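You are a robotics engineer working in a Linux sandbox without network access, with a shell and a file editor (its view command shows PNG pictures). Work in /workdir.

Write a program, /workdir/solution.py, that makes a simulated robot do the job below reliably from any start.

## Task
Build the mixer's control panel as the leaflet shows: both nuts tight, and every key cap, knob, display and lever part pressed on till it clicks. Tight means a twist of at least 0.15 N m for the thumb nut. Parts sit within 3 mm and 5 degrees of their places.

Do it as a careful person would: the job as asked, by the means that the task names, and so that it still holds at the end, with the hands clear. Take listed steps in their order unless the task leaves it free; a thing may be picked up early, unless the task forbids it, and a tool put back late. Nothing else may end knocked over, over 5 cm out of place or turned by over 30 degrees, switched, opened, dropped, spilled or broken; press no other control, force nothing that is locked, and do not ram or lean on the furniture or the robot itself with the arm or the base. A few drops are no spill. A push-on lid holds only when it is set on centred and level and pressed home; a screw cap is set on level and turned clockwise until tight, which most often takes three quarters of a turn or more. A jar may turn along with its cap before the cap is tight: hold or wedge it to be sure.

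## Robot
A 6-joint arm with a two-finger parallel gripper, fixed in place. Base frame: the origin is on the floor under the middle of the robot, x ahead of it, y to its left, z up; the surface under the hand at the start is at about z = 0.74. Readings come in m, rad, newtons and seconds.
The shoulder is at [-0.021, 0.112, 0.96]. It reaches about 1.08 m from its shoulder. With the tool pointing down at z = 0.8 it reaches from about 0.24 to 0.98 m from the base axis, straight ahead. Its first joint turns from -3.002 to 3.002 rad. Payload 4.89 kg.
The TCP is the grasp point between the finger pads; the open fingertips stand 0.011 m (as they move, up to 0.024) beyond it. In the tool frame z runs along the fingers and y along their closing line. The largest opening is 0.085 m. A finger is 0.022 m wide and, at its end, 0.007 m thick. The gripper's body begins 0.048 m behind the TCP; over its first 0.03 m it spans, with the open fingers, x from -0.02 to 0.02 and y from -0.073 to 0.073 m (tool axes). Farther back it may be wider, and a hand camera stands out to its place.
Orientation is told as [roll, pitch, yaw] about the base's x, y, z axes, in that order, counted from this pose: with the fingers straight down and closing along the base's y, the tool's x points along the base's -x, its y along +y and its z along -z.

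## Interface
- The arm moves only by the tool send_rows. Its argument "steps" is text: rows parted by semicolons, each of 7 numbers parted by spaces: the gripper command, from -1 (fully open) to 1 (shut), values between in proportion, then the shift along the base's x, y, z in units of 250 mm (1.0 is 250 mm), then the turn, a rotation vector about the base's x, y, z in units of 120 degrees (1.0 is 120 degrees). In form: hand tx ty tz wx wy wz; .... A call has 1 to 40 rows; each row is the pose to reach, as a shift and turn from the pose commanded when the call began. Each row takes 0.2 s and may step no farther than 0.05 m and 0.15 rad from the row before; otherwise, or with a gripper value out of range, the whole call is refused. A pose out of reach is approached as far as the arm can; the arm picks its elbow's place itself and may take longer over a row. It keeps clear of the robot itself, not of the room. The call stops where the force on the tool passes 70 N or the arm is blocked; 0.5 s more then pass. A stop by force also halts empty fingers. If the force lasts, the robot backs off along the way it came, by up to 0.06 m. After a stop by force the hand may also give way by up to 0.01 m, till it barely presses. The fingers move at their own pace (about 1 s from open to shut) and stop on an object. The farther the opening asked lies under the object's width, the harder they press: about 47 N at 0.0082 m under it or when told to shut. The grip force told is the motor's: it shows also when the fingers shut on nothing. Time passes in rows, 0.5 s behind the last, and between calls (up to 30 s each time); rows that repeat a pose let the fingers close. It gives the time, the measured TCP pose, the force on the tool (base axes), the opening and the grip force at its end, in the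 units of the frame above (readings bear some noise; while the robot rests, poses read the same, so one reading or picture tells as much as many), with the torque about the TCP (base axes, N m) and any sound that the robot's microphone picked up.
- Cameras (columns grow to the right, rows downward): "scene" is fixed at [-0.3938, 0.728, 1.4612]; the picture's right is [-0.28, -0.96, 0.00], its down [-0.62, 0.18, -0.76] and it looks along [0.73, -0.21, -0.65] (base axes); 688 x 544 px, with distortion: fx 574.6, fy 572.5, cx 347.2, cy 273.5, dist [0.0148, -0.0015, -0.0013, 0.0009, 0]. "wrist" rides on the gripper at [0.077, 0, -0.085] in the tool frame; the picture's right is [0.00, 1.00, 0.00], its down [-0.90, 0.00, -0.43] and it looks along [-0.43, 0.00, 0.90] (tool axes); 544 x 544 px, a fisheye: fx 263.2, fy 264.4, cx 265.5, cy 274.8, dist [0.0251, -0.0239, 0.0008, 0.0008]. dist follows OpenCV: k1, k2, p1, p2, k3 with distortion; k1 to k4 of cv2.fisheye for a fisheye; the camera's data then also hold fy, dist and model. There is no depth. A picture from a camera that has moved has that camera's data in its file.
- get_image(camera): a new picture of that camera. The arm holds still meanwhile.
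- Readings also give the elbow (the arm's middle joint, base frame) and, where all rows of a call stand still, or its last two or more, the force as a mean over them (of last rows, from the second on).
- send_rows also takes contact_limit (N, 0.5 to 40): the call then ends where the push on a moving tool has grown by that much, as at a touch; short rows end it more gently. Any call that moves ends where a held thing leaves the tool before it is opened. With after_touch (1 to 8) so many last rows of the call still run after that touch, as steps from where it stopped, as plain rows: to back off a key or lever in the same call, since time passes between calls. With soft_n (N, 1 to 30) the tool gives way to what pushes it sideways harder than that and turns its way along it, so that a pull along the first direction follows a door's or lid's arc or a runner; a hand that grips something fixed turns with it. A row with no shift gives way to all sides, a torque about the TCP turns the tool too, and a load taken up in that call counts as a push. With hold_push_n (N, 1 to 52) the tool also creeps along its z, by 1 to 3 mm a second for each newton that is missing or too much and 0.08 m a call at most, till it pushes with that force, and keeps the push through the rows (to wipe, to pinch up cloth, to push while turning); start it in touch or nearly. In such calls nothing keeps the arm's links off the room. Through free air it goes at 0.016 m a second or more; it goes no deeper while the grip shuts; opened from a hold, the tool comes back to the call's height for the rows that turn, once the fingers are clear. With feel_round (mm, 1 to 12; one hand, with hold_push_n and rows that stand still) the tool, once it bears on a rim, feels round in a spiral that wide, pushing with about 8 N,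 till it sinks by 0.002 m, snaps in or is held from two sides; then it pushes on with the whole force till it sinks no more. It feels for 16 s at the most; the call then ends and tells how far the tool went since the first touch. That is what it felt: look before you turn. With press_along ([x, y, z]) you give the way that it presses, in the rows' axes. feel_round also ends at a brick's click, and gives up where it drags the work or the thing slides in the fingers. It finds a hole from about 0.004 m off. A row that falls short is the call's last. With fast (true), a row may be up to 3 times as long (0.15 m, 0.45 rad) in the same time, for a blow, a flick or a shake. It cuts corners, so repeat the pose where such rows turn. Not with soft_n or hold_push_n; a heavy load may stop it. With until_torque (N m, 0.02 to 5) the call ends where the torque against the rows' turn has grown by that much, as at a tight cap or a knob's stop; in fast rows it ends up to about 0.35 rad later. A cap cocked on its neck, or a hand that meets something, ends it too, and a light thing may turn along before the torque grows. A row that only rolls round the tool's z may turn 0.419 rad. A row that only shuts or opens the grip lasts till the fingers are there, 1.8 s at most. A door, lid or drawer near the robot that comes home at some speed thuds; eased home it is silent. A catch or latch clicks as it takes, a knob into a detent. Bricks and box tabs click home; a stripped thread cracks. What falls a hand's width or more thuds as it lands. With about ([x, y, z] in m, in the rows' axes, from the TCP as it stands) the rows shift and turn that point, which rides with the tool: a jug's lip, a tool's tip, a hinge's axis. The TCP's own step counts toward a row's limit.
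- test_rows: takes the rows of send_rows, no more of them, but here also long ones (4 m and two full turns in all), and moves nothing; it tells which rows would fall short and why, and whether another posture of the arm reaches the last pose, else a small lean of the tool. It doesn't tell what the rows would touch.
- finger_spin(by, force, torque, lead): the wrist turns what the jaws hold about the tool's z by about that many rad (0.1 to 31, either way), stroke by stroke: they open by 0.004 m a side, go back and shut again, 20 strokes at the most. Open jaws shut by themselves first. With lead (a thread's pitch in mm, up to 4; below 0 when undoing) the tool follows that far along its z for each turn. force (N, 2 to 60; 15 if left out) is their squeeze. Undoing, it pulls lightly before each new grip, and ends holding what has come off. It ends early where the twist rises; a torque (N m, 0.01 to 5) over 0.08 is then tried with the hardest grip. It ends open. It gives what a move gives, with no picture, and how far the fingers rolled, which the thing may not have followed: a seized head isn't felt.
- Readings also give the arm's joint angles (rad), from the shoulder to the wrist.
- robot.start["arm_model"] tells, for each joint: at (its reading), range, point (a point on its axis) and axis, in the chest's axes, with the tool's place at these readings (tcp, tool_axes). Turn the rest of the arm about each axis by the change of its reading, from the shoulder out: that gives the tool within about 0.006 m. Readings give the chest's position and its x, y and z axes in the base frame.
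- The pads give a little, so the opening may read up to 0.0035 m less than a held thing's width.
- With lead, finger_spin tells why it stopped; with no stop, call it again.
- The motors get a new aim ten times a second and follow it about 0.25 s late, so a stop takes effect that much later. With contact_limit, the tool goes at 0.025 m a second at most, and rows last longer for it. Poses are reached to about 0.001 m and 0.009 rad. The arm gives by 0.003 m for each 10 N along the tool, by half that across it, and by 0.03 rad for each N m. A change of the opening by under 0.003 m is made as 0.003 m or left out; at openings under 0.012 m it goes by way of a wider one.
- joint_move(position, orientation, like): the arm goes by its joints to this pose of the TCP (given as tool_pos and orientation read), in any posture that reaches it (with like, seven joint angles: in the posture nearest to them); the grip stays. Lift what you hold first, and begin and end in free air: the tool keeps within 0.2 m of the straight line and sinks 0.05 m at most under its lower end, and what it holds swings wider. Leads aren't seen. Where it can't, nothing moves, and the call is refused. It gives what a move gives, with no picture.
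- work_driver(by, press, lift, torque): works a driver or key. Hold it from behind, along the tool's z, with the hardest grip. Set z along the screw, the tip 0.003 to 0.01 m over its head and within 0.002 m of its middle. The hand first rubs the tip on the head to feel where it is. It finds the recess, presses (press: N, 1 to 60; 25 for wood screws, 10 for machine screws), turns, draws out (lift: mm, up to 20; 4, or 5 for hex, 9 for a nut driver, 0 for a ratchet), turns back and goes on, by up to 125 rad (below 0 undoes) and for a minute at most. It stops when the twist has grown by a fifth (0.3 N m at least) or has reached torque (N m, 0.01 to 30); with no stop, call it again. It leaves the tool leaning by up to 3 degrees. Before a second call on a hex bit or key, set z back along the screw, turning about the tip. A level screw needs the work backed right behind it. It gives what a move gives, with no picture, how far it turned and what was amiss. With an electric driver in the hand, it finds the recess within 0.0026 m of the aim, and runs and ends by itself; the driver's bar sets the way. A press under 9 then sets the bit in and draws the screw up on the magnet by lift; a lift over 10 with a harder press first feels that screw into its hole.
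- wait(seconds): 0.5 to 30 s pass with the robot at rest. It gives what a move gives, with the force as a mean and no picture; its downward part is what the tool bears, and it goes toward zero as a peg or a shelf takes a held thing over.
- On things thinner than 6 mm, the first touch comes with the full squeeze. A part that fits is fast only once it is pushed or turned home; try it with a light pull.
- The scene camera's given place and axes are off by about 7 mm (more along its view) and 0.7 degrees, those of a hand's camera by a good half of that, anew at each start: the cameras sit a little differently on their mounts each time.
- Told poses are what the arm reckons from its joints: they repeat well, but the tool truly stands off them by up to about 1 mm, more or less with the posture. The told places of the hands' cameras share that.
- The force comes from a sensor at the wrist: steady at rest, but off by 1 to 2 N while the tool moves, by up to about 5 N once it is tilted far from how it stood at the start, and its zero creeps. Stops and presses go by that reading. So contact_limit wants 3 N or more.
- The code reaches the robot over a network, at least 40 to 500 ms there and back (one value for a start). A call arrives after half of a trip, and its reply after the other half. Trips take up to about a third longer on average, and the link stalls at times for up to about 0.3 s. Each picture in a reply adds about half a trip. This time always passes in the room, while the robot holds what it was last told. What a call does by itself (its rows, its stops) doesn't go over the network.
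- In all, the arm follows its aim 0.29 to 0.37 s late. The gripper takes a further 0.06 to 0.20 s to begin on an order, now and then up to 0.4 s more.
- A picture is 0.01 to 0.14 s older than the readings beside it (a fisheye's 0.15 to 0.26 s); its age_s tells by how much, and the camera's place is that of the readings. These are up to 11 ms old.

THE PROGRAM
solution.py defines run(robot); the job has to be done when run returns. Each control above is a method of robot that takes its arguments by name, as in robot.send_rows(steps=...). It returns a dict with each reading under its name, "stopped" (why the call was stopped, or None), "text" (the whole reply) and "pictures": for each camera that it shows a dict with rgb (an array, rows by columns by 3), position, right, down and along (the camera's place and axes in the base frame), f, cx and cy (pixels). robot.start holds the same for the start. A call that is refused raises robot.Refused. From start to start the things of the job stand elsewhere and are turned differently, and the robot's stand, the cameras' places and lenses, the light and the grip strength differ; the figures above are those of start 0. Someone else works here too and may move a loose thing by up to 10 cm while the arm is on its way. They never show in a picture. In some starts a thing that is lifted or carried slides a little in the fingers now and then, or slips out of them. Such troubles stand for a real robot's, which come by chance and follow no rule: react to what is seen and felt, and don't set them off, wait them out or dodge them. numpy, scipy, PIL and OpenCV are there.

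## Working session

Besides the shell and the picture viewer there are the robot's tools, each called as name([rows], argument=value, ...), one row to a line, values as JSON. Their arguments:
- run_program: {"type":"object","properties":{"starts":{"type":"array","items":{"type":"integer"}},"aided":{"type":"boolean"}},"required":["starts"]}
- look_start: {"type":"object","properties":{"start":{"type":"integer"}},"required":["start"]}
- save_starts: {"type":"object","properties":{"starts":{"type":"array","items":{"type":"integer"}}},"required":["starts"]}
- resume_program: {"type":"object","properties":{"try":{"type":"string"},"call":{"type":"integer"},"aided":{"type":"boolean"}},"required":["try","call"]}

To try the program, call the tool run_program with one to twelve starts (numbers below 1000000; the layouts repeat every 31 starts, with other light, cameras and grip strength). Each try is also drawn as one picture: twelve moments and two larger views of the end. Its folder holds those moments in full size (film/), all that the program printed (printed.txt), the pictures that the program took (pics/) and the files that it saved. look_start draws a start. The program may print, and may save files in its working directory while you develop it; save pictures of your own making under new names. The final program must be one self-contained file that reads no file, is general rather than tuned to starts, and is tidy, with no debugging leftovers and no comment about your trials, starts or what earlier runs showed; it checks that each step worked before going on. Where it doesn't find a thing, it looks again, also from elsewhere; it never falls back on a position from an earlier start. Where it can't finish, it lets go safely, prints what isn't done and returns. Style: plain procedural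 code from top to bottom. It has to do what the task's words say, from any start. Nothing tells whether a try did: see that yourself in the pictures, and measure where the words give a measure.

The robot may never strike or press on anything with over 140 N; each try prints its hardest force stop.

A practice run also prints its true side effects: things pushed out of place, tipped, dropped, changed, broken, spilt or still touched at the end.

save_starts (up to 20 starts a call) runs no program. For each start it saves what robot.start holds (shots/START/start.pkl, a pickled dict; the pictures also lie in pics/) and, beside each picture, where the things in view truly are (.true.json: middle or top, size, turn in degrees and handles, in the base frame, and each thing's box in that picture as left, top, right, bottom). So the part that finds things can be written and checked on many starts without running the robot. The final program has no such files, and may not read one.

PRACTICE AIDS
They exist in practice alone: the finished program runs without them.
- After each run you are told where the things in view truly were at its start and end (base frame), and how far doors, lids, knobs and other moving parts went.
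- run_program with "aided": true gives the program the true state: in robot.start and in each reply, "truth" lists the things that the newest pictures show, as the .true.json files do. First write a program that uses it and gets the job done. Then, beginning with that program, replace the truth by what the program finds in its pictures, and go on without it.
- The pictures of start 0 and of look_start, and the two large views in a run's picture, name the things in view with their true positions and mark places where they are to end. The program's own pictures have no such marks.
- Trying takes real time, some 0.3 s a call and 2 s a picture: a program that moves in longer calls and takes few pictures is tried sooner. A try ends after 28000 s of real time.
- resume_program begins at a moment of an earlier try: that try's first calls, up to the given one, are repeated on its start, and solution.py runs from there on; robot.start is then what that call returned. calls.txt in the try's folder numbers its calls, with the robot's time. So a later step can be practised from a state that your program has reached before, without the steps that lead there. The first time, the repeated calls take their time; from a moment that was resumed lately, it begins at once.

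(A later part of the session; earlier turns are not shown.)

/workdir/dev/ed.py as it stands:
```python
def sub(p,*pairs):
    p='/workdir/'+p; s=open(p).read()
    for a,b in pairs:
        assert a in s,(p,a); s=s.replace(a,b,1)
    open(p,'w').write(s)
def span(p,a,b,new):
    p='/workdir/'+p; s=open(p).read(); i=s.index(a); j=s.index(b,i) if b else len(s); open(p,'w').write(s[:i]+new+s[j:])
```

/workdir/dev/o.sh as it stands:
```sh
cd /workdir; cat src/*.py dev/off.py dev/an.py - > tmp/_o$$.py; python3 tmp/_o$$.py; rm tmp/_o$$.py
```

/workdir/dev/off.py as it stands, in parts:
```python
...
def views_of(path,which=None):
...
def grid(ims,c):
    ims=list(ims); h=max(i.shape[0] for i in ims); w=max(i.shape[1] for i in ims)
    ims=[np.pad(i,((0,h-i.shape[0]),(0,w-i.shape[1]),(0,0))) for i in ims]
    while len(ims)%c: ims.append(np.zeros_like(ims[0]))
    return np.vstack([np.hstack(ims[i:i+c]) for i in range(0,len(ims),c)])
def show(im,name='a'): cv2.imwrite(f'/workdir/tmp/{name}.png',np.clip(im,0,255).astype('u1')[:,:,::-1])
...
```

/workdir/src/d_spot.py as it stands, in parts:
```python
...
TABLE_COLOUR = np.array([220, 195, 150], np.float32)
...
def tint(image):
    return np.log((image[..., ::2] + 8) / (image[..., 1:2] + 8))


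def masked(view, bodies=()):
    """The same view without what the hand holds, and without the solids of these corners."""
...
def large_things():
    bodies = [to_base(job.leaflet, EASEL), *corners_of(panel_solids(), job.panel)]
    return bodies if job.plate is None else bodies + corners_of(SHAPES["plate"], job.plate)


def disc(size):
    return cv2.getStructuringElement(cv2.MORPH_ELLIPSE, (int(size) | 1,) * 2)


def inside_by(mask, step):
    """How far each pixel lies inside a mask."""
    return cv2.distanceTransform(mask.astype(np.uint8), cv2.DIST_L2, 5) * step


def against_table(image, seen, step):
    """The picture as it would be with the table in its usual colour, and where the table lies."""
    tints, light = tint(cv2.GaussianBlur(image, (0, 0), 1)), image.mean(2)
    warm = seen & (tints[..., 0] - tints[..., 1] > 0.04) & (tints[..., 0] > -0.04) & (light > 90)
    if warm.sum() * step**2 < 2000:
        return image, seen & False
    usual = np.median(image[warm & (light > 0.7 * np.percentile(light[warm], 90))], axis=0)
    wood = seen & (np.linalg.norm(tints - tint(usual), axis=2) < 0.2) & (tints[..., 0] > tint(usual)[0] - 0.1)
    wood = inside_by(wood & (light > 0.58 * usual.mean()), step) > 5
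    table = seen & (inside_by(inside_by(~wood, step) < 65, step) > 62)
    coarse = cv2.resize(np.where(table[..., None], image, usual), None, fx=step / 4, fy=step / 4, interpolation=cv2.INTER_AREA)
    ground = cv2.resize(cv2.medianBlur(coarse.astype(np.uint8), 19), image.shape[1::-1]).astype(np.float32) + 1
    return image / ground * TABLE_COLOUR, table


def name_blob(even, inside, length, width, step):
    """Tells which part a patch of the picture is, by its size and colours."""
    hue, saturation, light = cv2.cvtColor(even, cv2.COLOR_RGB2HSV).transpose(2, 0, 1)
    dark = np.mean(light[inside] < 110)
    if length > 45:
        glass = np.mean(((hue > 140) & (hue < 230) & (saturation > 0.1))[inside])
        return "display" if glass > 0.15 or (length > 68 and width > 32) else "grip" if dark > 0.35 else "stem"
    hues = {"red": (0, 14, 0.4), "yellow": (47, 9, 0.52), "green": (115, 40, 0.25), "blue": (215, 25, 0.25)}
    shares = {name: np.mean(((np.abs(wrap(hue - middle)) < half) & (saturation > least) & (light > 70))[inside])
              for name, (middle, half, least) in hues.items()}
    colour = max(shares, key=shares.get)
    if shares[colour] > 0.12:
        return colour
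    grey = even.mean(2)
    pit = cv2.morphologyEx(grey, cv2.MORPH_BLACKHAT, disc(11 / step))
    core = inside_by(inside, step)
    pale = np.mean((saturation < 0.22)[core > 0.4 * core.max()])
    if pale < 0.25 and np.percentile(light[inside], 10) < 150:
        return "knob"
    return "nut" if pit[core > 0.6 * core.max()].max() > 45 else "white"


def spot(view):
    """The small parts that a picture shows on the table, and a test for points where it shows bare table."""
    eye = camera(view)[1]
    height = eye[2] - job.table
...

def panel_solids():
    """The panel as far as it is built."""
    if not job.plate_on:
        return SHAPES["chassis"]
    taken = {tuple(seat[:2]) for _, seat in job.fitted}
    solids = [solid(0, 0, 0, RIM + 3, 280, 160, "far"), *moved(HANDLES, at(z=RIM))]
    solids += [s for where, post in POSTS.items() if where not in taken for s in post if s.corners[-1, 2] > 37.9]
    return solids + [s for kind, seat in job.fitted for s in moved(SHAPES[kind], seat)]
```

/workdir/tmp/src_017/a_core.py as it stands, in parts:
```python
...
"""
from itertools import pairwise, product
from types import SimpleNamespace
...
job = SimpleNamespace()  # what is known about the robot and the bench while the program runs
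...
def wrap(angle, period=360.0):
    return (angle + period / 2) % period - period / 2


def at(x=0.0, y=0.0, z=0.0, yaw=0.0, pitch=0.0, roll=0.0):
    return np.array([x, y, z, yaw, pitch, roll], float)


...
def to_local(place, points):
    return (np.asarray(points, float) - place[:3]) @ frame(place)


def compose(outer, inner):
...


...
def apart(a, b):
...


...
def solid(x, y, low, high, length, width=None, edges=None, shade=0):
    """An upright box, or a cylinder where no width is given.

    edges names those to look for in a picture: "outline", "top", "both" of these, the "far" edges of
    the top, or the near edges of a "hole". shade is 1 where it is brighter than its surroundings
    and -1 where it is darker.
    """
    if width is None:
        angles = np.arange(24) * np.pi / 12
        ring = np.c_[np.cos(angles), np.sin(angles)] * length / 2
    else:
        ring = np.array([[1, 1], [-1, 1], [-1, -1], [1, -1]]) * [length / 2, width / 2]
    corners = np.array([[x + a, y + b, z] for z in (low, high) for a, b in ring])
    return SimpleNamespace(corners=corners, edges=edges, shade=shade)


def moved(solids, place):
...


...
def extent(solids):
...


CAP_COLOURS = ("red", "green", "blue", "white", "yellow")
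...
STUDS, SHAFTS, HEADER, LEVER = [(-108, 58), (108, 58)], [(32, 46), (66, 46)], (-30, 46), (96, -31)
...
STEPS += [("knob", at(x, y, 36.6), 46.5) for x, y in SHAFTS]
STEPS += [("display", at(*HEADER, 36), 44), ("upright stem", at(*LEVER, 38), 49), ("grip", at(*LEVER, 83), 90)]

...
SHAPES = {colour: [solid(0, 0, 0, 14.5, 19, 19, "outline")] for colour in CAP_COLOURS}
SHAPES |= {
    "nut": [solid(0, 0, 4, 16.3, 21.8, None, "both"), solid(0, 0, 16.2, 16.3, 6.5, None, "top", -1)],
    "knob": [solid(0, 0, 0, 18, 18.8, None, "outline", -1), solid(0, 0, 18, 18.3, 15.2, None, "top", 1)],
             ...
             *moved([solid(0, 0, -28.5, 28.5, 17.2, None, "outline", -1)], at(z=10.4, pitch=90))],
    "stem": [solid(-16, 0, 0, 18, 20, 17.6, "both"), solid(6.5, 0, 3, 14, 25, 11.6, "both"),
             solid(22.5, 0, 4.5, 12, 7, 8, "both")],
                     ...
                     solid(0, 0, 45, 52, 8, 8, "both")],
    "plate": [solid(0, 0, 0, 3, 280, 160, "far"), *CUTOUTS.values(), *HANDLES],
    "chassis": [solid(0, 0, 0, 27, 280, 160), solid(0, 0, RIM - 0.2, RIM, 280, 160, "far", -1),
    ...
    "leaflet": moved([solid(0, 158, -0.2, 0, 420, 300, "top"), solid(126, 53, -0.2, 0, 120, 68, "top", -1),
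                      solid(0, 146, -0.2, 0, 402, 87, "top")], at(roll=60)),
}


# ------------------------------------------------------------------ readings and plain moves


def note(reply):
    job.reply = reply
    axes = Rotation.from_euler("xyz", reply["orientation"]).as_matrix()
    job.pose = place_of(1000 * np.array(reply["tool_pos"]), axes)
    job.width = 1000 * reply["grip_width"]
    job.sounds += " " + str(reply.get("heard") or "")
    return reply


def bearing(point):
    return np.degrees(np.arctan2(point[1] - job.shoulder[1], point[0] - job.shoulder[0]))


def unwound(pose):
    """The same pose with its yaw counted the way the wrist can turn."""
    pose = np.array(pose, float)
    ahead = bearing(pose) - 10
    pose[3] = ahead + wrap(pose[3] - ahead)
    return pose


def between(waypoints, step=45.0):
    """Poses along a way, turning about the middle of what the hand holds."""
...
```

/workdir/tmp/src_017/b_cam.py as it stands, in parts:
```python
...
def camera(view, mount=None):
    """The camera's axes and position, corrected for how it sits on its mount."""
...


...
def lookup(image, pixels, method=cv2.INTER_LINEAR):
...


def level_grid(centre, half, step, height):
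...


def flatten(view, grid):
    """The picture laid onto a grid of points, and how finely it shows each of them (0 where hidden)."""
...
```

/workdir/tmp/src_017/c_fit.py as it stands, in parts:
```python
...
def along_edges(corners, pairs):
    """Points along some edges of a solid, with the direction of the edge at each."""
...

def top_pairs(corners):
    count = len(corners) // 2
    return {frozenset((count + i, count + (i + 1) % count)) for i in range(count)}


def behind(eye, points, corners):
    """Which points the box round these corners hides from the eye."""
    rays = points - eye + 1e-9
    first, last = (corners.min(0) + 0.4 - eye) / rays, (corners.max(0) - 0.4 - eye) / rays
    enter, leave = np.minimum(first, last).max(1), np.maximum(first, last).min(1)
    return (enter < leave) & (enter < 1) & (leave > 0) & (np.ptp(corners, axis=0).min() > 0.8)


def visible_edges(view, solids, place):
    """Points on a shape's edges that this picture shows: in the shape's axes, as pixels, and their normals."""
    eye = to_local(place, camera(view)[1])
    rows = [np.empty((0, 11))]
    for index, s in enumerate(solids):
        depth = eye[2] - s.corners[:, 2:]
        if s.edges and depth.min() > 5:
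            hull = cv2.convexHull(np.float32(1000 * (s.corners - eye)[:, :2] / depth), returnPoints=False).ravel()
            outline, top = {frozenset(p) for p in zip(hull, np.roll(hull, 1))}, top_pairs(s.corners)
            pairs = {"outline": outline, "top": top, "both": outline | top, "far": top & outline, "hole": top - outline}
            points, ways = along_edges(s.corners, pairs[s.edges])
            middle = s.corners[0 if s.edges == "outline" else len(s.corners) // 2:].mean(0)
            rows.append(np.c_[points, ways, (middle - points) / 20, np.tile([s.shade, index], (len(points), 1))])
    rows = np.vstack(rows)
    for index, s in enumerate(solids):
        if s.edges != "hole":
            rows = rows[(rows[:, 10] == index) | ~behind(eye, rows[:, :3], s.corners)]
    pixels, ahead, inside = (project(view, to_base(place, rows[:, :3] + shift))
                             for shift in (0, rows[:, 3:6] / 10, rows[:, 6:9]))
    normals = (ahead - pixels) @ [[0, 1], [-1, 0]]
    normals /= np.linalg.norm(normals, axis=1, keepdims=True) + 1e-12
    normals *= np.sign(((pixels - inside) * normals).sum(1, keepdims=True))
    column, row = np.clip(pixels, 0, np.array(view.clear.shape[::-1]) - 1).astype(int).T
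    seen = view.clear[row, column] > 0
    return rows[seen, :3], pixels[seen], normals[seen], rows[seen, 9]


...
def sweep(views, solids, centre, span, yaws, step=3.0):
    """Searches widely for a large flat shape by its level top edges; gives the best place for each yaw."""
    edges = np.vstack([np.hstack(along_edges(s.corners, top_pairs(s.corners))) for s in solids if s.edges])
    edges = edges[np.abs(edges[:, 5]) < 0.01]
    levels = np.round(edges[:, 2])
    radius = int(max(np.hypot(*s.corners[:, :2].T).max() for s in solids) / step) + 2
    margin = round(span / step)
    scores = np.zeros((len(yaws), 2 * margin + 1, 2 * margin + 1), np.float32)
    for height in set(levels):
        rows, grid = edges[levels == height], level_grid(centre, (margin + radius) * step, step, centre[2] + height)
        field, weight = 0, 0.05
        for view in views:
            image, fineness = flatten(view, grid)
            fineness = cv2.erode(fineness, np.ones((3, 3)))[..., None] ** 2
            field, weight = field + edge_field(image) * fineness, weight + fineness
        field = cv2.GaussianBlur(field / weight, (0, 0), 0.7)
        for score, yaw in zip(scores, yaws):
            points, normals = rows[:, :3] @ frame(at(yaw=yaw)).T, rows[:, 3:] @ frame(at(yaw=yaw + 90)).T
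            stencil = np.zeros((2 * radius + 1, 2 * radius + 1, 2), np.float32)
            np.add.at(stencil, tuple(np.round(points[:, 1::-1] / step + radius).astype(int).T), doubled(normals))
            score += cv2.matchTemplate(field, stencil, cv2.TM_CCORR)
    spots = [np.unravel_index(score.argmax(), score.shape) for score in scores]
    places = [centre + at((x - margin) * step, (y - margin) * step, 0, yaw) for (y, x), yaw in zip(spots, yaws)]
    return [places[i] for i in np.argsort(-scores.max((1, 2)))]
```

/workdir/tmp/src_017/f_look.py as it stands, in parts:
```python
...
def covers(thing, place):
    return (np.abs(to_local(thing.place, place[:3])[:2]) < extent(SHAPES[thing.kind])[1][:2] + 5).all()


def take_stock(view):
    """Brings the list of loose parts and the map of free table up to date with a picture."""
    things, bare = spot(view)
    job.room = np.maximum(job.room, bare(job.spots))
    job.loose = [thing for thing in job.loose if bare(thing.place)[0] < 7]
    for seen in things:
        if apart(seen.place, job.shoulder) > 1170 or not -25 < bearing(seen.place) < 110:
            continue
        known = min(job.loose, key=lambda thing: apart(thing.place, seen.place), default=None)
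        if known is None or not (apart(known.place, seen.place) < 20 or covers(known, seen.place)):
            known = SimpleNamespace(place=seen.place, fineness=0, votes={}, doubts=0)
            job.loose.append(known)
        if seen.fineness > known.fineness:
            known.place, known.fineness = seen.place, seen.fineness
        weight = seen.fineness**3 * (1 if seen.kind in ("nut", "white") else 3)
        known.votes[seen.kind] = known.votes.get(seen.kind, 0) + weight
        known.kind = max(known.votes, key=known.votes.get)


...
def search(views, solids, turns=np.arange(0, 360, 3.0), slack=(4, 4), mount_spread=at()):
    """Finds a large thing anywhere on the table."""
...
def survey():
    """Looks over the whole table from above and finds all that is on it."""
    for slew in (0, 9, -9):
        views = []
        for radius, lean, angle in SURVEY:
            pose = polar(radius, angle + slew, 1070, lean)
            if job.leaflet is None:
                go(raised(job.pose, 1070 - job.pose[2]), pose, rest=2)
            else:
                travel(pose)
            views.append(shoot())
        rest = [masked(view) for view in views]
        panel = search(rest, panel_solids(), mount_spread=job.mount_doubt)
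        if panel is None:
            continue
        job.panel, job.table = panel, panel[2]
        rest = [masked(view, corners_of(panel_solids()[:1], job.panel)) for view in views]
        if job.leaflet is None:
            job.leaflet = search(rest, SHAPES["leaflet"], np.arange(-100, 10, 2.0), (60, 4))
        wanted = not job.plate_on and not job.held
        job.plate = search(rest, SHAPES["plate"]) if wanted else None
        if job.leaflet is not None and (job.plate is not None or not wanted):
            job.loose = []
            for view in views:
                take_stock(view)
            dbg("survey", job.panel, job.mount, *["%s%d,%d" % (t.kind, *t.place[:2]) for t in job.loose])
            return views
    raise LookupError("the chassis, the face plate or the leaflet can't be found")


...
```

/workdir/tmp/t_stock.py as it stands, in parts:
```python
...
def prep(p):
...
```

```bash
cd /workdir; cat dev/off.py dev/an.py tmp/t_stock.py; diff tmp/src_017/d_spot.py src/d_spot.py
```

```text
"""offline helpers: exec after the src files"""
import pickle, glob, json, time
def loadlog(path):
    L=pickle.load(open(path+'/log.pkl','rb'))
    return L
def unpack(r):
    r=dict(r); r['pictures']={k:{**v,'rgb':cv2.imdecode(v['rgb'],1)} for k,v in r['pictures'].items()}; return r
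def views_of(path,which=None):
    L=loadlog(path); out=[]
    job.sounds=''; job.mount=np.zeros(6); job.table=740.; job.shoulder=np.array([60.,0,960])
    for i,(name,kw,r) in enumerate(L):
        if name=='get_image':
            if kw['camera']!='wrist' or (which is not None and i not in which): continue
            job.robot=SimpleNamespace(get_image=lambda camera:unpack(r),log=L[:i+1]); v=shoot(); v.call=i; v.width=job.width; v.told=r['pictures']['wrist']; out.append(v)
        elif 'tool_pos' in r: note(r)
    return out
def truth(path):
    s=int(path.split('start')[-1])%31; th={}
    for c in ('scene','wrist'):
        for t in json.load(open(f'/workdir/shots/{s}/pics/000_{c}.true.json'))['things']: th[(t['name'],tuple(t['centre']))]=t
    return [(t['name'],np.array(t['centre'])*1000,t['yaw']) for t in th.values()]
def grid(ims,c):
    ims=list(ims); h=max(i.shape[0] for i in ims); w=max(i.shape[1] for i in ims)
    ims=[np.pad(i,((0,h-i.shape[0]),(0,w-i.shape[1]),(0,0))) for i in ims]
    while len(ims)%c: ims.append(np.zeros_like(ims[0]))
    return np.vstack([np.hstack(ims[i:i+c]) for i in range(0,len(ims),c)])
def show(im,name='a'): cv2.imwrite(f'/workdir/tmp/{name}.png',np.clip(im,0,255).astype('u1')[:,:,::-1])
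def dbg(*a): print(' '.join(str(np.round(x, 2).tolist()) if isinstance(x, (np.ndarray, float, np.floating)) else str(x) for x in a))
def overlay(v,solids,place,half=40,n=300,centre=None):
    axes,eye=camera(v); c=to_base(place,[0,0,8]) if centre is None else np.array(centre,float); d=c-eye; D=np.linalg.norm(d); d=d/D
    r=-(axes[:,0]-d*(axes[:,0]@d)); r/=np.linalg.norm(r); dn=np.cross(d,r)
    X,Y=np.meshgrid(np.linspace(-half,half,n),np.linspace(-half,half,n))
    im=np.clip(lookup(v.image,project(v,c+X[...,None]*r+Y[...,None]*dn),cv2.INTER_CUBIC),0,255).astype('u1')
    W=to_base(place,visible_edges(v,solids,place)[0])-eye; W=W/(W@d)[:,None]*D
    for x,y in zip(W@r,W@dn): cv2.circle(im,(int((x/half+1)/2*(n-1)*16),int((y/half+1)/2*(n-1)*16)),14,(255,0,255),-1,cv2.LINE_AA,4)
    return im
def oldviews(path):
    out=[]; job.sounds=''; job.table=740.; job.shoulder=np.array([60.,0,960])
    for r in pickle.load(open(path+'/log.pkl','rb')):
        if 'wrist' not in r['pictures']: continue
        note(r['pose']); job.robot=SimpleNamespace(get_image=lambda camera:r); v=shoot(); v.tag=r['tag']; v.target=r['target']*1000; v.width=job.width; v.told=r['pictures']['wrist']; out.append(v)
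    return out
def calibrated(p,n=7):
    V=views_of(p)[:n]; t=[t for t in truth(p) if 'chassis' in t[0]][0]; S=SHAPES['chassis']
    f=fit(V,S,at(*t[1][:2],740,t[2]),at(9,9,0,3),(6,4)); job.panel=fit(V,S,f,at(9,9,3,3),(5,3,2),at(4,4,4,.5,.5,.5)); return V
def surveyed(p):
    V=calibrated(p); job.plate_on=False; job.held=None; job.fitted=[]; job.table=job.panel[2]
    import os
    f='/workdir/tmp/cache_'+p.split('/')[-1]+'.pkl'
    if not os.path.exists(f):
        t=[t for t in truth(p) if 'plate' in t[0]][0]; S=SHAPES['leaflet']
        P=sweep(V,S,at(680,720,740),330,np.arange(-90,1,2.),4.)
        pickle.dump((at(*t[1][:2],740,t[2]),fit(V,S,scan(V,S,[P[0]],(60,4),2.),at(10,10,0,2),(4,2))),open(f,'wb'))
    job.plate,job.leaflet=pickle.load(open(f,'rb')); return V
def goal_of(p0,kw,k=-1):
    row=np.array(kw['steps'].split(';')[k].split(),float)
    return place_of(p0[:3]+row[1:4]*250,turn(row[4:]*120)@frame(p0))
def trace(path,a,b):
    L=loadlog(path); job.sounds=''; job.shoulder=np.array([60.,0,960]); note(L[0][2])
    for i,(n,kw,r) in enumerate(L[:b]):
        if 'tool_pos' not in r: continue
        p0=job.pose.copy(); note(r)
        if i>=a:
            g=goal_of(p0,kw) if n=='send_rows' else p0
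            print(i,n[:4],len(kw.get('steps','').split(';')),g.round().astype(int).tolist(),'->',job.pose.round().astype(int).tolist(),np.degrees(r['joint angles']).round().astype(int).tolist(),round(job.width,1),r.get('heard') or '',(r.get('stopped') or '')[:60])
class Halt(BaseException): pass
def replay(path,upto,src=None):
    """runs the try's own program on its recorded replies; returns its namespace just before call upto"""
    L=loadlog(path); text=open(src or path+'/solution.py').read().split('# ---- development only')[0]; ns={'dbg':lambda *a:None}; exec(text,ns); k=[0]
    def answer(**kw):
        k[0]+=1
        if k[0]>=upto: raise Halt
        r=L[k[0]][2]; return unpack(r) if r.get('pictures') else r
    rb=SimpleNamespace(start=unpack(L[0][2]),Refused=KeyError,send_rows=answer,get_image=answer,finger_spin=answer,wait=answer)
    try: ns['run'](rb)
    except Halt: pass
    return ns
def adopt(ns):
    vars(job).update(vars(ns['job']))
def save_state(path,upto):
    import os
    f='/workdir/tmp/state_%s_%d.pkl'%(path.split('/')[-1],upto)
    if not os.path.exists(f):
        j=dict(vars(replay(path,upto)['job'])); j.pop('robot'); j.pop('reply'); pickle.dump(j,open(f,'wb'))
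    vars(job).update(pickle.load(open(f,'rb')))
def one_view(path,call):
    keep=dict(vars(job)); v=views_of(path,[call])[0]; vars(job).update(keep); return v
import sys
from collections import Counter
WANT=Counter(nut=2,red=4,green=4,blue=1,white=1,yellow=1,knob=2,display=1,stem=1,grip=1)
def prep(p):
    import os
    f='/workdir/tmp/prep_'+p.split('/')[-1]+'.pkl'; V=views_of(p,range(15))[:7]
    job.held, job.plate_on, job.fitted, job.leaflet, job.opening = None, False, [], None, 30
    job.spots = np.array([polar(r, a, 760)[:3] for r in range(480, 861, 20) for a in range(8, 88, 2)]); job.room = np.zeros(len(job.spots))
    if not os.path.exists(f):
        it=iter(V); g=globals(); keep=g['shoot'],g['go'],g['dbg']; g['shoot']=lambda:next(it); g['go']=g['dbg']=lambda *a,**k:None
        job.mount_doubt=at(4,4,4,.5,.5,.5); job.loose=[]; survey(); g['shoot'],g['go'],g['dbg']=keep
        pickle.dump((job.panel,job.plate,job.leaflet,job.mount,job.table),open(f,'wb'))
    job.panel,job.plate,job.leaflet,job.mount,job.table=pickle.load(open(f,'rb')); job.loose=[]
    return V
def stock_report(paths):
    for p in paths:
        V=prep(p)
        for v in V: take_stock(v)
        C=Counter(t.kind for t in job.loose)
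        print(p[-8:],len(job.loose),'missing',dict(WANT-C),'extra',[(t.kind,*t.place[:2].astype(int).tolist(),round(float(t.fineness),2)) for k in C-WANT for t in sorted([t for t in job.loose if t.kind==k],key=lambda t:t.fineness)[:(C-WANT)[k]]])
32a33,41
> def disc(size):
>     return cv2.getStructuringElement(cv2.MORPH_ELLIPSE, (int(size) | 1,) * 2)
> 
> 
> def inside_by(mask, step):
>     """How far each pixel lies inside a mask."""
>     return cv2.distanceTransform(mask.astype(np.uint8), cv2.DIST_L2, 5) * step
> 
> 
35c44
<     tints, light = tint(image), image.mean(2)
---
>     tints, light = tint(cv2.GaussianBlur(image, (0, 0), 1)), image.mean(2)
39,41c48,52
<     warm &= light > 0.7 * np.percentile(light[warm], 90)
<     usual = np.median(image[warm], axis=0)
<     coarse = cv2.resize(np.where(seen[..., None], image, usual), None, fx=step / 4, fy=step / 4, interpolation=cv2.INTER_AREA)
---
>     usual = np.median(image[warm & (light > 0.7 * np.percentile(light[warm], 90))], axis=0)
>     wood = seen & (np.linalg.norm(tints - tint(usual), axis=2) < 0.2) & (tints[..., 0] > tint(usual)[0] - 0.1)
>     wood = inside_by(wood & (light > 0.58 * usual.mean()), step) > 5
>     table = seen & (inside_by(inside_by(~wood, step) < 65, step) > 62)
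>     coarse = cv2.resize(np.where(table[..., None], image, usual), None, fx=step / 4, fy=step / 4, interpolation=cv2.INTER_AREA)
43,44c54
<     like = (np.linalg.norm(tint(ground) - tint(usual), axis=2) < 0.2) & (ground.mean(2) > 0.62 * usual.mean())
<     return image / ground * TABLE_COLOUR, seen & like & (tint(ground)[..., 0] > tint(usual)[0] - 0.1)
---
>     return image / ground * TABLE_COLOUR, table
61,62c71,72
<     pit = cv2.morphologyEx(grey, cv2.MORPH_BLACKHAT, cv2.getStructuringElement(cv2.MORPH_ELLIPSE, (int(11 / step) | 1,) * 2))
<     core = cv2.distanceTransform(inside.astype(np.uint8), cv2.DIST_L2, 3) * step
---
>     pit = cv2.morphologyEx(grey, cv2.MORPH_BLACKHAT, disc(11 / step))
>     core = inside_by(inside, step)
77,78c87,89
<     level = np.log(even + 25)
<     sharp = np.abs(cv2.GaussianBlur(level, (0, 0), 1.0) - cv2.GaussianBlur(level, (0, 0), 2.0)).max(2)
---
>     level, weight = np.log(even + 25), np.float32(table)[..., None].repeat(3, 2) + 1e-4
>     fine, coarse = (cv2.GaussianBlur(level * weight, (0, 0), blur) / cv2.GaussianBlur(weight, (0, 0), blur) for blur in (1, 2))
>     sharp = np.abs(fine - coarse).max(2)
81c92,93
<     odd = cv2.morphologyEx(odd.astype(np.uint8), cv2.MORPH_CLOSE, cv2.getStructuringElement(cv2.MORPH_ELLIPSE, (5, 5)))
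---
>     odd = cv2.morphologyEx(odd.astype(np.uint8), cv2.MORPH_CLOSE, disc(5))
>     odd &= (inside_by(table, step) > 4) | cv2.morphologyEx(odd, cv2.MORPH_OPEN, disc(6 / step))
93c105,106
<         if np.mean(table[patch][cv2.dilate(inside, np.ones((7, 7))) > inside]) > 0.85:
---
>         free = np.mean(table[patch][cv2.dilate(inside, np.ones((7, 7))) > inside])
>         if free > 0.6:
96,97c109,110
<             things.append(SimpleNamespace(kind=kind, place=place, fineness=fineness[patch][inside > 0].mean()))
<     bare = cv2.distanceTransform(bare, cv2.DIST_L2, 3) * step
---
>             things.append(SimpleNamespace(kind=kind, place=place, fineness=free**3 * fineness[patch][inside > 0].mean()))
>     bare = inside_by(bare, step)
```

View /workdir/start0/pics/000_scene.png

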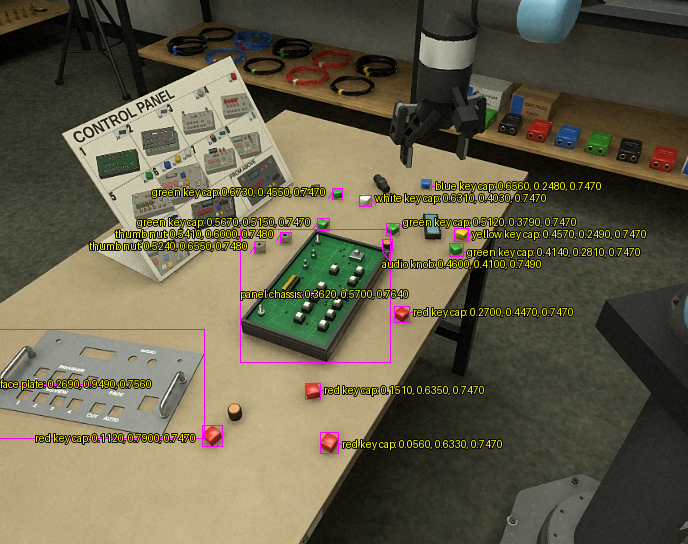

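```bash
cd /workdir; (cat tmp/t_stock.py; cat <<'E'
ims=[]
for p in sorted(glob.glob('runs/017*'))[:6]:
    V=prep(p); g=level_grid([450,600],900,4,job.table); T=0;W=1e-6
    for v in V:
        im,f=flatten(masked(v,large_things()),g); T=T+im*f[...,None]**4; W=W+f[...,None]**4
    ims.append((T/W)[::-1])
show(grid(ims,3))
E
) | dev/o.sh
```

```text
(no output)
```

View /workdir/tmp/a.png

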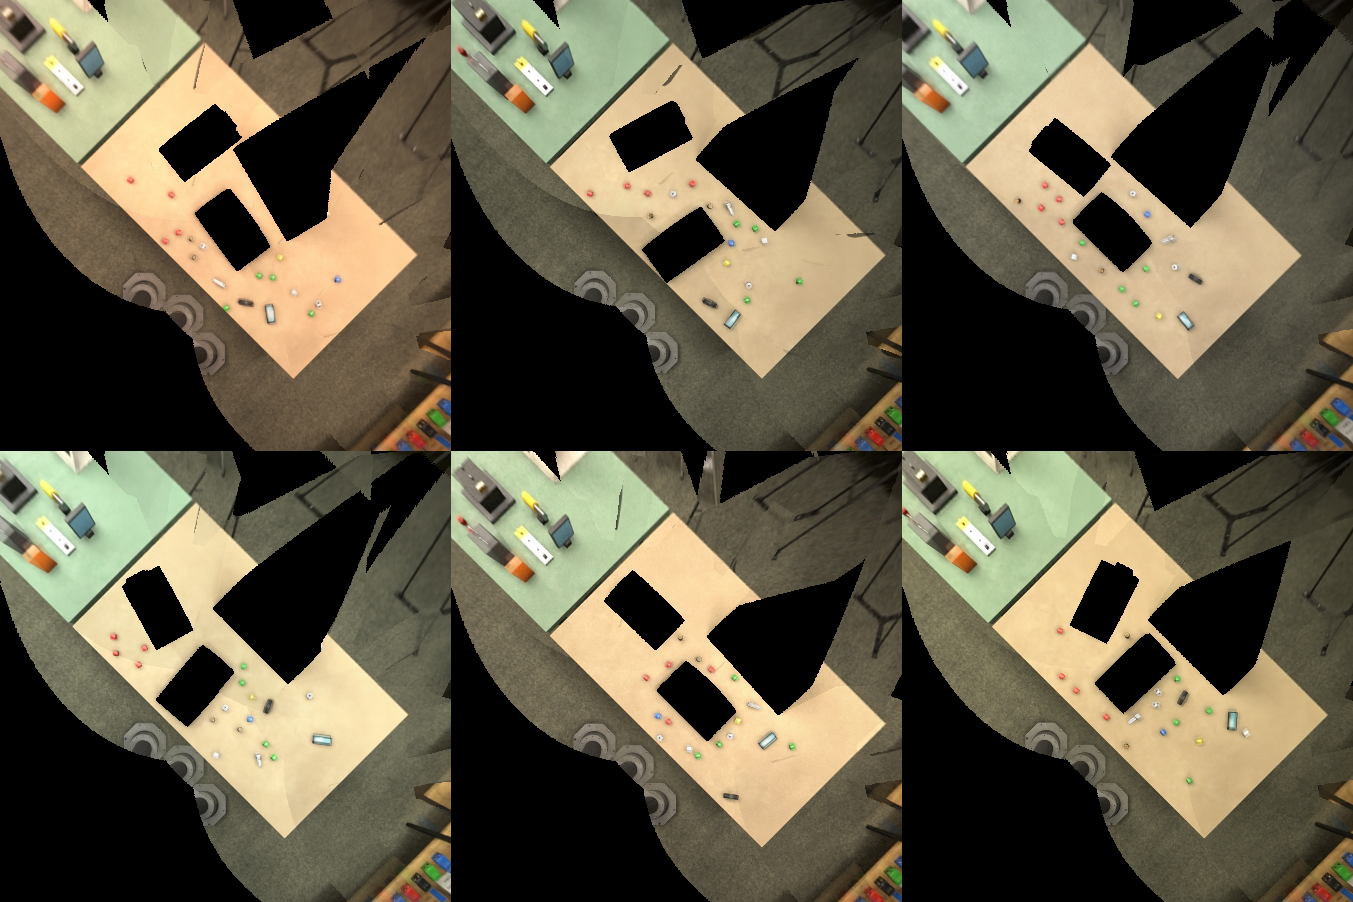

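```bash
cd /workdir; (cat tmp/t_stock.py; cat <<'E'
for p in sorted(glob.glob('runs/017*')):
    V=prep(p); g=level_grid([450,600],900,2,job.table); T=0;W=1e-6
    for v in V:
        im,f=flatten(masked(v,large_things()),g); T=T+im*f[...,None]**4; W=W+f[...,None]**4
    im=(T/W).astype('f4'); t=tint(im); m=((t[...,0]-t[...,1]>0.1)&(im.mean(2)>130)&(t[...,0]>0)).astype('u1')
    m=cv2.morphologyEx(m,cv2.MORPH_OPEN,disc(7))
    n,lab,st,_=cv2.connectedComponentsWithStats(m); keep=np.isin(lab,[k for k in range(1,n) if st[k,4]>15000])
    c,s,a=cv2.minAreaRect(np.argwhere(keep)[:,::-1].astype('f4'))
    print(p[-8:],(np.array(c)*2+g[0,0,:2]).round(),np.round(np.array(s)*2),round(a,2))
    S=[solid(0,0,-0.2,0,1200,700,'top',1)]
    t0=time.time(); k=job.mount.copy(); pl=search([masked(v,large_things()) for v in V],S,np.arange(-55,-35,1.)); print(time.time()-t0)
E
) | dev/o.sh
```

```text
_start10 [545. 660.] [ 706. 1206.] 45.14Traceback (most recent call last):
  File "/workdir/tmp/_o4077.py", line 1335, in <module>
    t0=time.time(); k=job.mount.copy(); pl=search([masked(v,large_things()) for v in V],S,np.arange(-55,-35,1.)); print(time.time()-t0)
                                           ~~~~~~^^^^^^^^^^^^^^^^^^^^^^^^^^^^^^^^^^^^^^^^^^^^^^^^^^^^^^^^^^^^^^^
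  File "/workdir/tmp/_o4077.py", line 815, in search
    rival = next(place for place in places if abs(wrap(place[3] - places[0][3])) > 20)
StopIteration
```

```bash
cd /workdir; (cat tmp/t_stock.py; cat <<'E'
for p in sorted(glob.glob('runs/017*')):
    V=prep(p)
    S=[solid(0,0,-0.2,0,1200,700,'top',1)]
    t0=time.time(); k=job.mount.copy(); pl=search([masked(v,large_things()) for v in V],S,np.arange(-75,-14,1.)); print(time.time()-t0)
E
) | dev/o.sh
```

```text
search [1.0, 543.76, 658.39, 739.85, -44.93] [0.14, 770.69, 209.06, 739.85, -66.0]
2.6931357383728027
search [1.0, 614.56, 658.3, 741.3, -44.96] [0.13, 422.71, 1044.41, 741.3, -67.14]
2.6251049041748047
search [1.0, 474.39, 657.6, 741.26, -45.04] [0.19, 545.05, 696.5, 741.26, -65.55]
2.489319086074829
search [1.0, 509.05, 624.04, 740.88, -44.97] [0.19, 696.04, 291.73, 740.88, -66.4]
2.469733238220215
search [1.0, 614.58, 587.38, 740.68, -44.91] [0.31, 636.73, 691.42, 740.68, -24.14]
2.4740006923675537
search [1.0, 579.69, 623.12, 740.65, -44.95] [0.15, 574.32, 619.36, 740.65, -65.9]
2.416661024093628
search [0.99, 614.33, 586.6, 740.48, -44.95] [0.14, 648.35, 705.21, 740.48, -21.5]
2.442444324493408
search [1.0, 685.71, 657.97, 739.64, -44.95] [0.26, 559.33, 566.76, 739.64, -66.83]
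2.5243172645568848
```

```bash
cd /workdir; python3 - <<'E'
exec(open('/workdir/dev/ed.py').read())
# ---- core
sub('src/a_core.py',
('from itertools import','from functools import cache\nfrom itertools import'),
('("upright stem", at(*LEVER, 38), 49)','("stem", at(*LEVER, 38), 49)'),
('''    edges names those to look for in a picture: "outline", "top", "both" of these, the "far" edges of
    the top, or the near edges of a "hole". shade is 1 where it is brighter than its surroundings
    and -1 where it is darker.
''','''    edges names those to look for in a picture: the "outline", the "top", "all" that show, the "far"
    edges of the top, or the near edges of a "hole". shade is 1 where it is brighter than its
    surroundings and -1 where it is darker.
'''),
('''solid(0, 0, 4, 16.3, 21.8, None, "both"), solid(0, 0, 16.2, 16.3, 6.5, None, "top", -1)],''',
 '''solid(0, 0, 4, 16.3, 21.8, None, "all"), solid(0, 0, 0, 4, 12), solid(0, 0, 16.2, 16.3, 6.5, None, "top", -1)],'''))
span('src/a_core.py','    "stem": [solid(-16','    "plate": [','''    "stem": [solid(0, 0, 0, 20, 17.6, 17.6, "all"), solid(0, 0, 20, 45, 11.6, 11.6, "all"),
             solid(0, 0, 45, 52, 8, 8, "all")],
''')
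sub('src/a_core.py',('''at(roll=60)),
}
''','''at(roll=60)),
    "bench": [solid(0, 0, -0.2, 0, 1200, 700, "top", 1)],
}
PERIODS = dict.fromkeys((*CAP_COLOURS, "stem"), 90) | {"nut": 15, "knob": 15, "display": 180, "grip": 180}


@cache
def resting(kind, lie):
    """A part's place, from the middle of its footprint: upright (0), on its side (1) or on its head (2).

    Each quarter turn is about y, so a long part that isn't upright lies along y.
    """
    place = compose(at(pitch=-90 * lie), at(yaw=90 * (lie > 0 and PERIODS[kind] == 180)))
    low, high = extent(moved(SHAPES[kind], place))
    return place - at(*(low + high)[:2] / 2, low[2])


def shape_of(thing):
    return moved(SHAPES[thing.kind], resting(thing.kind, thing.lie))


def size_of(thing):
    return np.ptp(extent(shape_of(thing)), axis=0)


def period_of(thing):
    """The turn after which a part on the table looks the same."""
    return 360 if thing.lie % 2 else PERIODS[thing.kind]
'''))
# ---- edges
span('src/c_fit.py','def top_pairs','def behind','''def chosen_edges(s, eye):
    """The edges of a solid that are looked for from this eye, as pairs of corners."""
    count = len(s.corners) // 2
    ring, axis = np.arange(count), s.corners[count] - s.corners[0]
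    after = np.roll(ring, -1)
    sides = 1 * ((np.cross(s.corners[after] - s.corners[ring], axis) * (eye - s.corners[ring])).sum(1) > 0)
    foot, head = axis @ (eye - s.corners[0]) < 0, axis @ (eye - s.corners[count]) > 0
    pairs = np.vstack([np.c_[ring, after], np.c_[after, after + count], np.c_[ring, after] + count])
    faces = np.r_[sides + foot, (sides + sides[after]) % (3 if count == 4 else 2), sides + head]
    top = head & (pairs[:, 0] >= count)
    choice = {"outline": faces == 1, "top": top, "all": faces > 0, "far": top & (faces == 1), "hole": top & (faces == 2)}
    return pairs[choice[s.edges]]


''')
span('src/c_fit.py','        depth = eye[2]','            rows.append(np.c_[points','''        if s.edges:
            points, ways = along_edges(s.corners, chosen_edges(s, eye))
            middle = s.corners[0 if s.edges in ("outline", "all") else len(s.corners) // 2:].mean(0)
''')
sub('src/c_fit.py',('''    edges = np.vstack([np.hstack(along_edges(s.corners, top_pairs(s.corners))) for s in solids if s.edges])
''','''    tops = [s.corners[len(s.corners) // 2:] for s in solids if s.edges]
    edges = np.vstack([np.hstack(along_edges(top, pairwise([*range(len(top)), 0]))) for top in tops])
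'''))
# ---- spot
span('src/d_spot.py','def against_table','def panel_solids','''def against_table(image, seen, step):
    """The picture as it would be with the table in its usual colour, and where the table shows."""
    if seen.sum() * step**2 < 2000:
        return image, seen & False
    light = image.mean(2)
    usual = np.median(image[seen & (light >= 0.7 * np.percentile(light[seen], 90))], axis=0)
    coarse = cv2.resize(np.where(seen[..., None], image, usual), None, fx=step / 4, fy=step / 4, interpolation=cv2.INTER_AREA)
    ground = cv2.resize(cv2.medianBlur(coarse.astype(np.uint8), 19), image.shape[1::-1]).astype(np.float32) + 1
    like = (np.linalg.norm(tint(ground) - tint(usual), axis=2) < 0.2) & (ground.mean(2) > 0.62 * usual.mean())
    return image / ground * TABLE_COLOUR, seen & like


def unlike_table(even, table):
    """Where a picture differs from bare table by its colour, its darkness or sharp edges."""
    level, weight = np.log(even + 25), np.float32(table)[..., None].repeat(3, 2) + 1e-4
    fine, coarse = (cv2.GaussianBlur(level * weight, (0, 0), blur) / cv2.GaussianBlur(weight, (0, 0), blur) for blur in (1, 2))
    odd = np.linalg.norm(tint(cv2.GaussianBlur(even, (0, 0), 0.8)) - tint(TABLE_COLOUR), axis=2) > 0.12
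    odd |= (even.mean(2) < 95) | (np.abs(fine - coarse).max(2) > 0.035)
    return cv2.morphologyEx(np.uint8(odd & table), cv2.MORPH_CLOSE, disc(5))


def name_blob(even, inside, length, width, step):
    """Tells which of the parts without a bright colour a patch of the picture is."""
    hue, saturation, light = cv2.cvtColor(even, cv2.COLOR_RGB2HSV).transpose(2, 0, 1)
    if length > 45:
        glass = np.mean(((hue > 140) & (hue < 230) & (saturation > 0.1))[inside])
        dark = np.mean(light[inside] < 110)
        return "display" if glass > 0.15 or (length > 68 and width > 32) else "grip" if dark > 0.35 else "stem"
    pit = cv2.morphologyEx(even.mean(2), cv2.MORPH_BLACKHAT, disc(11 / step))
    core = inside_by(inside, step)
    pale = np.mean((saturation < 0.22)[core > 0.4 * core.max()])
    if pale < 0.25 and np.percentile(light[inside], 10) < 150:
        return "knob"
    return "nut" if pit[core > 0.6 * core.max()].max() > 45 else "white"


def blobs(odd, even, step):
    """The outlines of the patches that stand out, each with its bright colour or else None."""
    hue, saturation, light = cv2.cvtColor(cv2.GaussianBlur(even, (0, 0), 0.7), cv2.COLOR_RGB2HSV).transpose(2, 0, 1)
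    rest, found = odd.copy(), []
    for colour, (middle, half, least) in HUES.items():
        mask = odd & (np.abs(wrap(hue - middle)) < half) & (saturation > least) & (light > 60)
        mask = cv2.morphologyEx(cv2.morphologyEx(mask, cv2.MORPH_CLOSE, disc(3)), cv2.MORPH_OPEN, disc(3))
        for outline in cv2.findContours(mask, cv2.RETR_EXTERNAL, cv2.CHAIN_APPROX_NONE)[0]:
            outline = cv2.convexHull(outline)
            if cv2.contourArea(outline) * step**2 > 150 and max(cv2.minAreaRect(outline)[1]) * step < 52:
                found.append((outline, colour))
                rest &= 1 - cv2.dilate(cv2.drawContours(0 * odd, [outline], 0, 1, -1), disc(5 + 5 / step))
    return found + [(cv2.convexHull(o), None) for o in cv2.findContours(rest, cv2.RETR_EXTERNAL, cv2.CHAIN_APPROX_NONE)[0]]


def spot(view):
    """The small parts that a picture shows on the table, and a test for points where it shows bare table."""
    eye = camera(view)[1]
    height = eye[2] - job.table
    step = np.clip(height / 280, 0.8, 1.4)
    grid = level_grid(eye, 1.25 * height, step, job.table + 10)
    image, fineness = flatten(masked(view, large_things()), grid)
    behind_grid = to_local(job.bench, eye + (grid - eye) * height / (height - 10))
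    on_bench = (np.abs(behind_grid) < extent(SHAPES["bench"])[1] - 1.5 - height / 120)[..., :2].all(2)
    even, table = against_table(np.clip(image, 0, 255), on_bench & (fineness > 0), step)
    odd, things = unlike_table(even, table), []
    for outline, colour in blobs(odd, even, step):
        middle, sides, angle = cv2.minAreaRect(outline)
        width, length = np.sort(sides) * step
        if not (colour or 13 < width < 52 and 16 < length < 95):
            continue
        x, y, w, h = cv2.boundingRect(outline)
        patch = np.s_[max(y - 6, 0):y + h + 6, max(x - 6, 0):x + w + 6]
        inside = cv2.drawContours(0 * odd, [outline], 0, 1, -1)[patch]
        free = np.mean(table[patch][cv2.dilate(inside, np.ones((7, 7))) > inside])
        if free > 0.55 and odd[patch][inside > 0].mean() > 0.5:
            place = at(*(grid[0, 0, :2] + np.array(middle) * step), job.table, angle + 90 * (sides[0] < sides[1]))
            kind = colour or name_blob(even[patch], inside > 0, length, width, step)
            things.append(SimpleNamespace(kind=kind, place=place, fineness=free**3 * fineness[patch][inside > 0].mean()))
            odd[patch] |= inside
    bare = inside_by(table & (odd == 0), step)
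    return things, lambda points: lookup(bare, (np.atleast_2d(points)[None, :, :2] - grid[0, 0, :2]) / step)[0]


''')
sub('src/d_spot.py',('EASEL =','HUES = {"red": (0, 14, 0.4), "yellow": (47, 9, 0.5), "green": (115, 40, 0.25), "blue": (215, 25, 0.25)}\nEASEL ='))
sub('src/f_look.py',('''        if job.leaflet is None:
            job.leaflet = search(rest, SHAPES["leaflet"], np.arange(-100, 10, 2.0), (60, 4))
''','''        if job.leaflet is None:
            job.bench = search(rest, SHAPES["bench"], np.arange(-75, -14, 1.0))
            if job.bench is None:
                continue
            job.leaflet = search(rest, SHAPES["leaflet"], np.arange(-100, 10, 2.0), (60, 4))
'''),
('''(np.abs(to_local(thing.place, place[:3])[:2]) < extent(SHAPES[thing.kind])[1][:2] + 5).all()''','''(np.abs(to_local(thing.place, place[:3])) < size_of(thing) / 2 + 4)[:2].all()'''),
('''        known.kind = max(known.votes, key=known.votes.get)
''','''        if known.fineness < np.inf:
            known.kind = max(known.votes, key=known.votes.get)
            known.lie = int(known.kind == "stem")
'''))
E
rm tmp/prep_*.pkl
python3 - <<'E'
s=open('/workdir/tmp/t_stock.py').read()
s=s.replace('job.mount,job.table','job.mount,job.table,job.bench').replace("V=views_of(p,range(15))[:7]","V=views_of(p,range(24))[:7]")
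open('/workdir/tmp/t_stock.py','w').write(s)
E
(cat tmp/t_stock.py; echo "stock_report(sorted(glob.glob('runs/017*')+glob.glob('runs/016*')+glob.glob('runs/013*')))") | dev/o.sh
```

```text
_start42 18 missing {'yellow': 1} extra [('nut', 762, 585, 0.58)]
_start43 18 missing {} extra []
_start49 18 missing {'red': 3, 'blue': 1, 'grip': 1} extra [('nut', 285, 637, 0.59), ('nut', 386, 448, 0.63), ('nut', 188, 663, 0.66), ('display', 641, 520, 0.13), ('stem', 643, 707, 0.57)]
_start50 18 missing {} extra []
_start56 19 missing {} extra [('display', 740, 574, 0.3)]
_start57 18 missing {} extra []
6_start1 18 missing {'red': 1} extra [('nut', 161, 647, 0.59)]
6_start2 19 missing {} extra [('display', 934, 272, 0.25)]
6_start3 19 missing {'grip': 1} extra [('nut', 664, 644, 0.25), ('display', 582, 288, 0.58)]
6_start4 18 missing {} extra []
6_start5 18 missing {} extra []
6_start6 18 missing {} extra []
6_start7 19 missing {} extra [('display', 865, 451, 0.08)]
6_start8 18 missing {} extra []
_start10 18 missing {} extra []
7_start3 19 missing {'grip': 1} extra [('nut', 664, 645, 0.25), ('display', 582, 289, 0.58)]
7_start4 18 missing {} extra []
7_start5 18 missing {} extra []
7_start6 18 missing {} extra []
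7_start7 19 missing {} extra [('display', 865, 451, 0.08)]
7_start8 18 missing {} extra []
7_start9 18 missing {'grip': 1} extra [('display', 609, 335, 0.54)]
```

```bash
cd /workdir; (cat tmp/t_stock.py; cat <<'E'
rows=[]
for p,xy in [('013_start42',(762,585)),('013_start49',(285,637)),('013_start49',(386,448)),('013_start49',(643,707)),('016_start1',(161,647)),('017_start3',(582,289)),('017_start3',(664,645)),('017_start9',(609,335))]:
    V=prep('runs/'+p); ims=[]
    for v in V:
        th=[t for t in spot(v)[0] if apart(t.place,xy)<25]
        im,f=flatten(masked(v,large_things()),level_grid(xy,48,0.6,job.table+10)); im=np.clip(im*(0.4+0.6*(f>0))[...,None],0,255).astype('u1')
        for k,t in enumerate(th): cv2.putText(im,'%s %.2f'%(t.kind,t.fineness),(2,12+12*k),0,0.45,(0,0,255),1)
        ims.append(im)
    rows+=ims
show(grid(rows,7))
E
) | dev/o.sh
```

```text
(no output)
```

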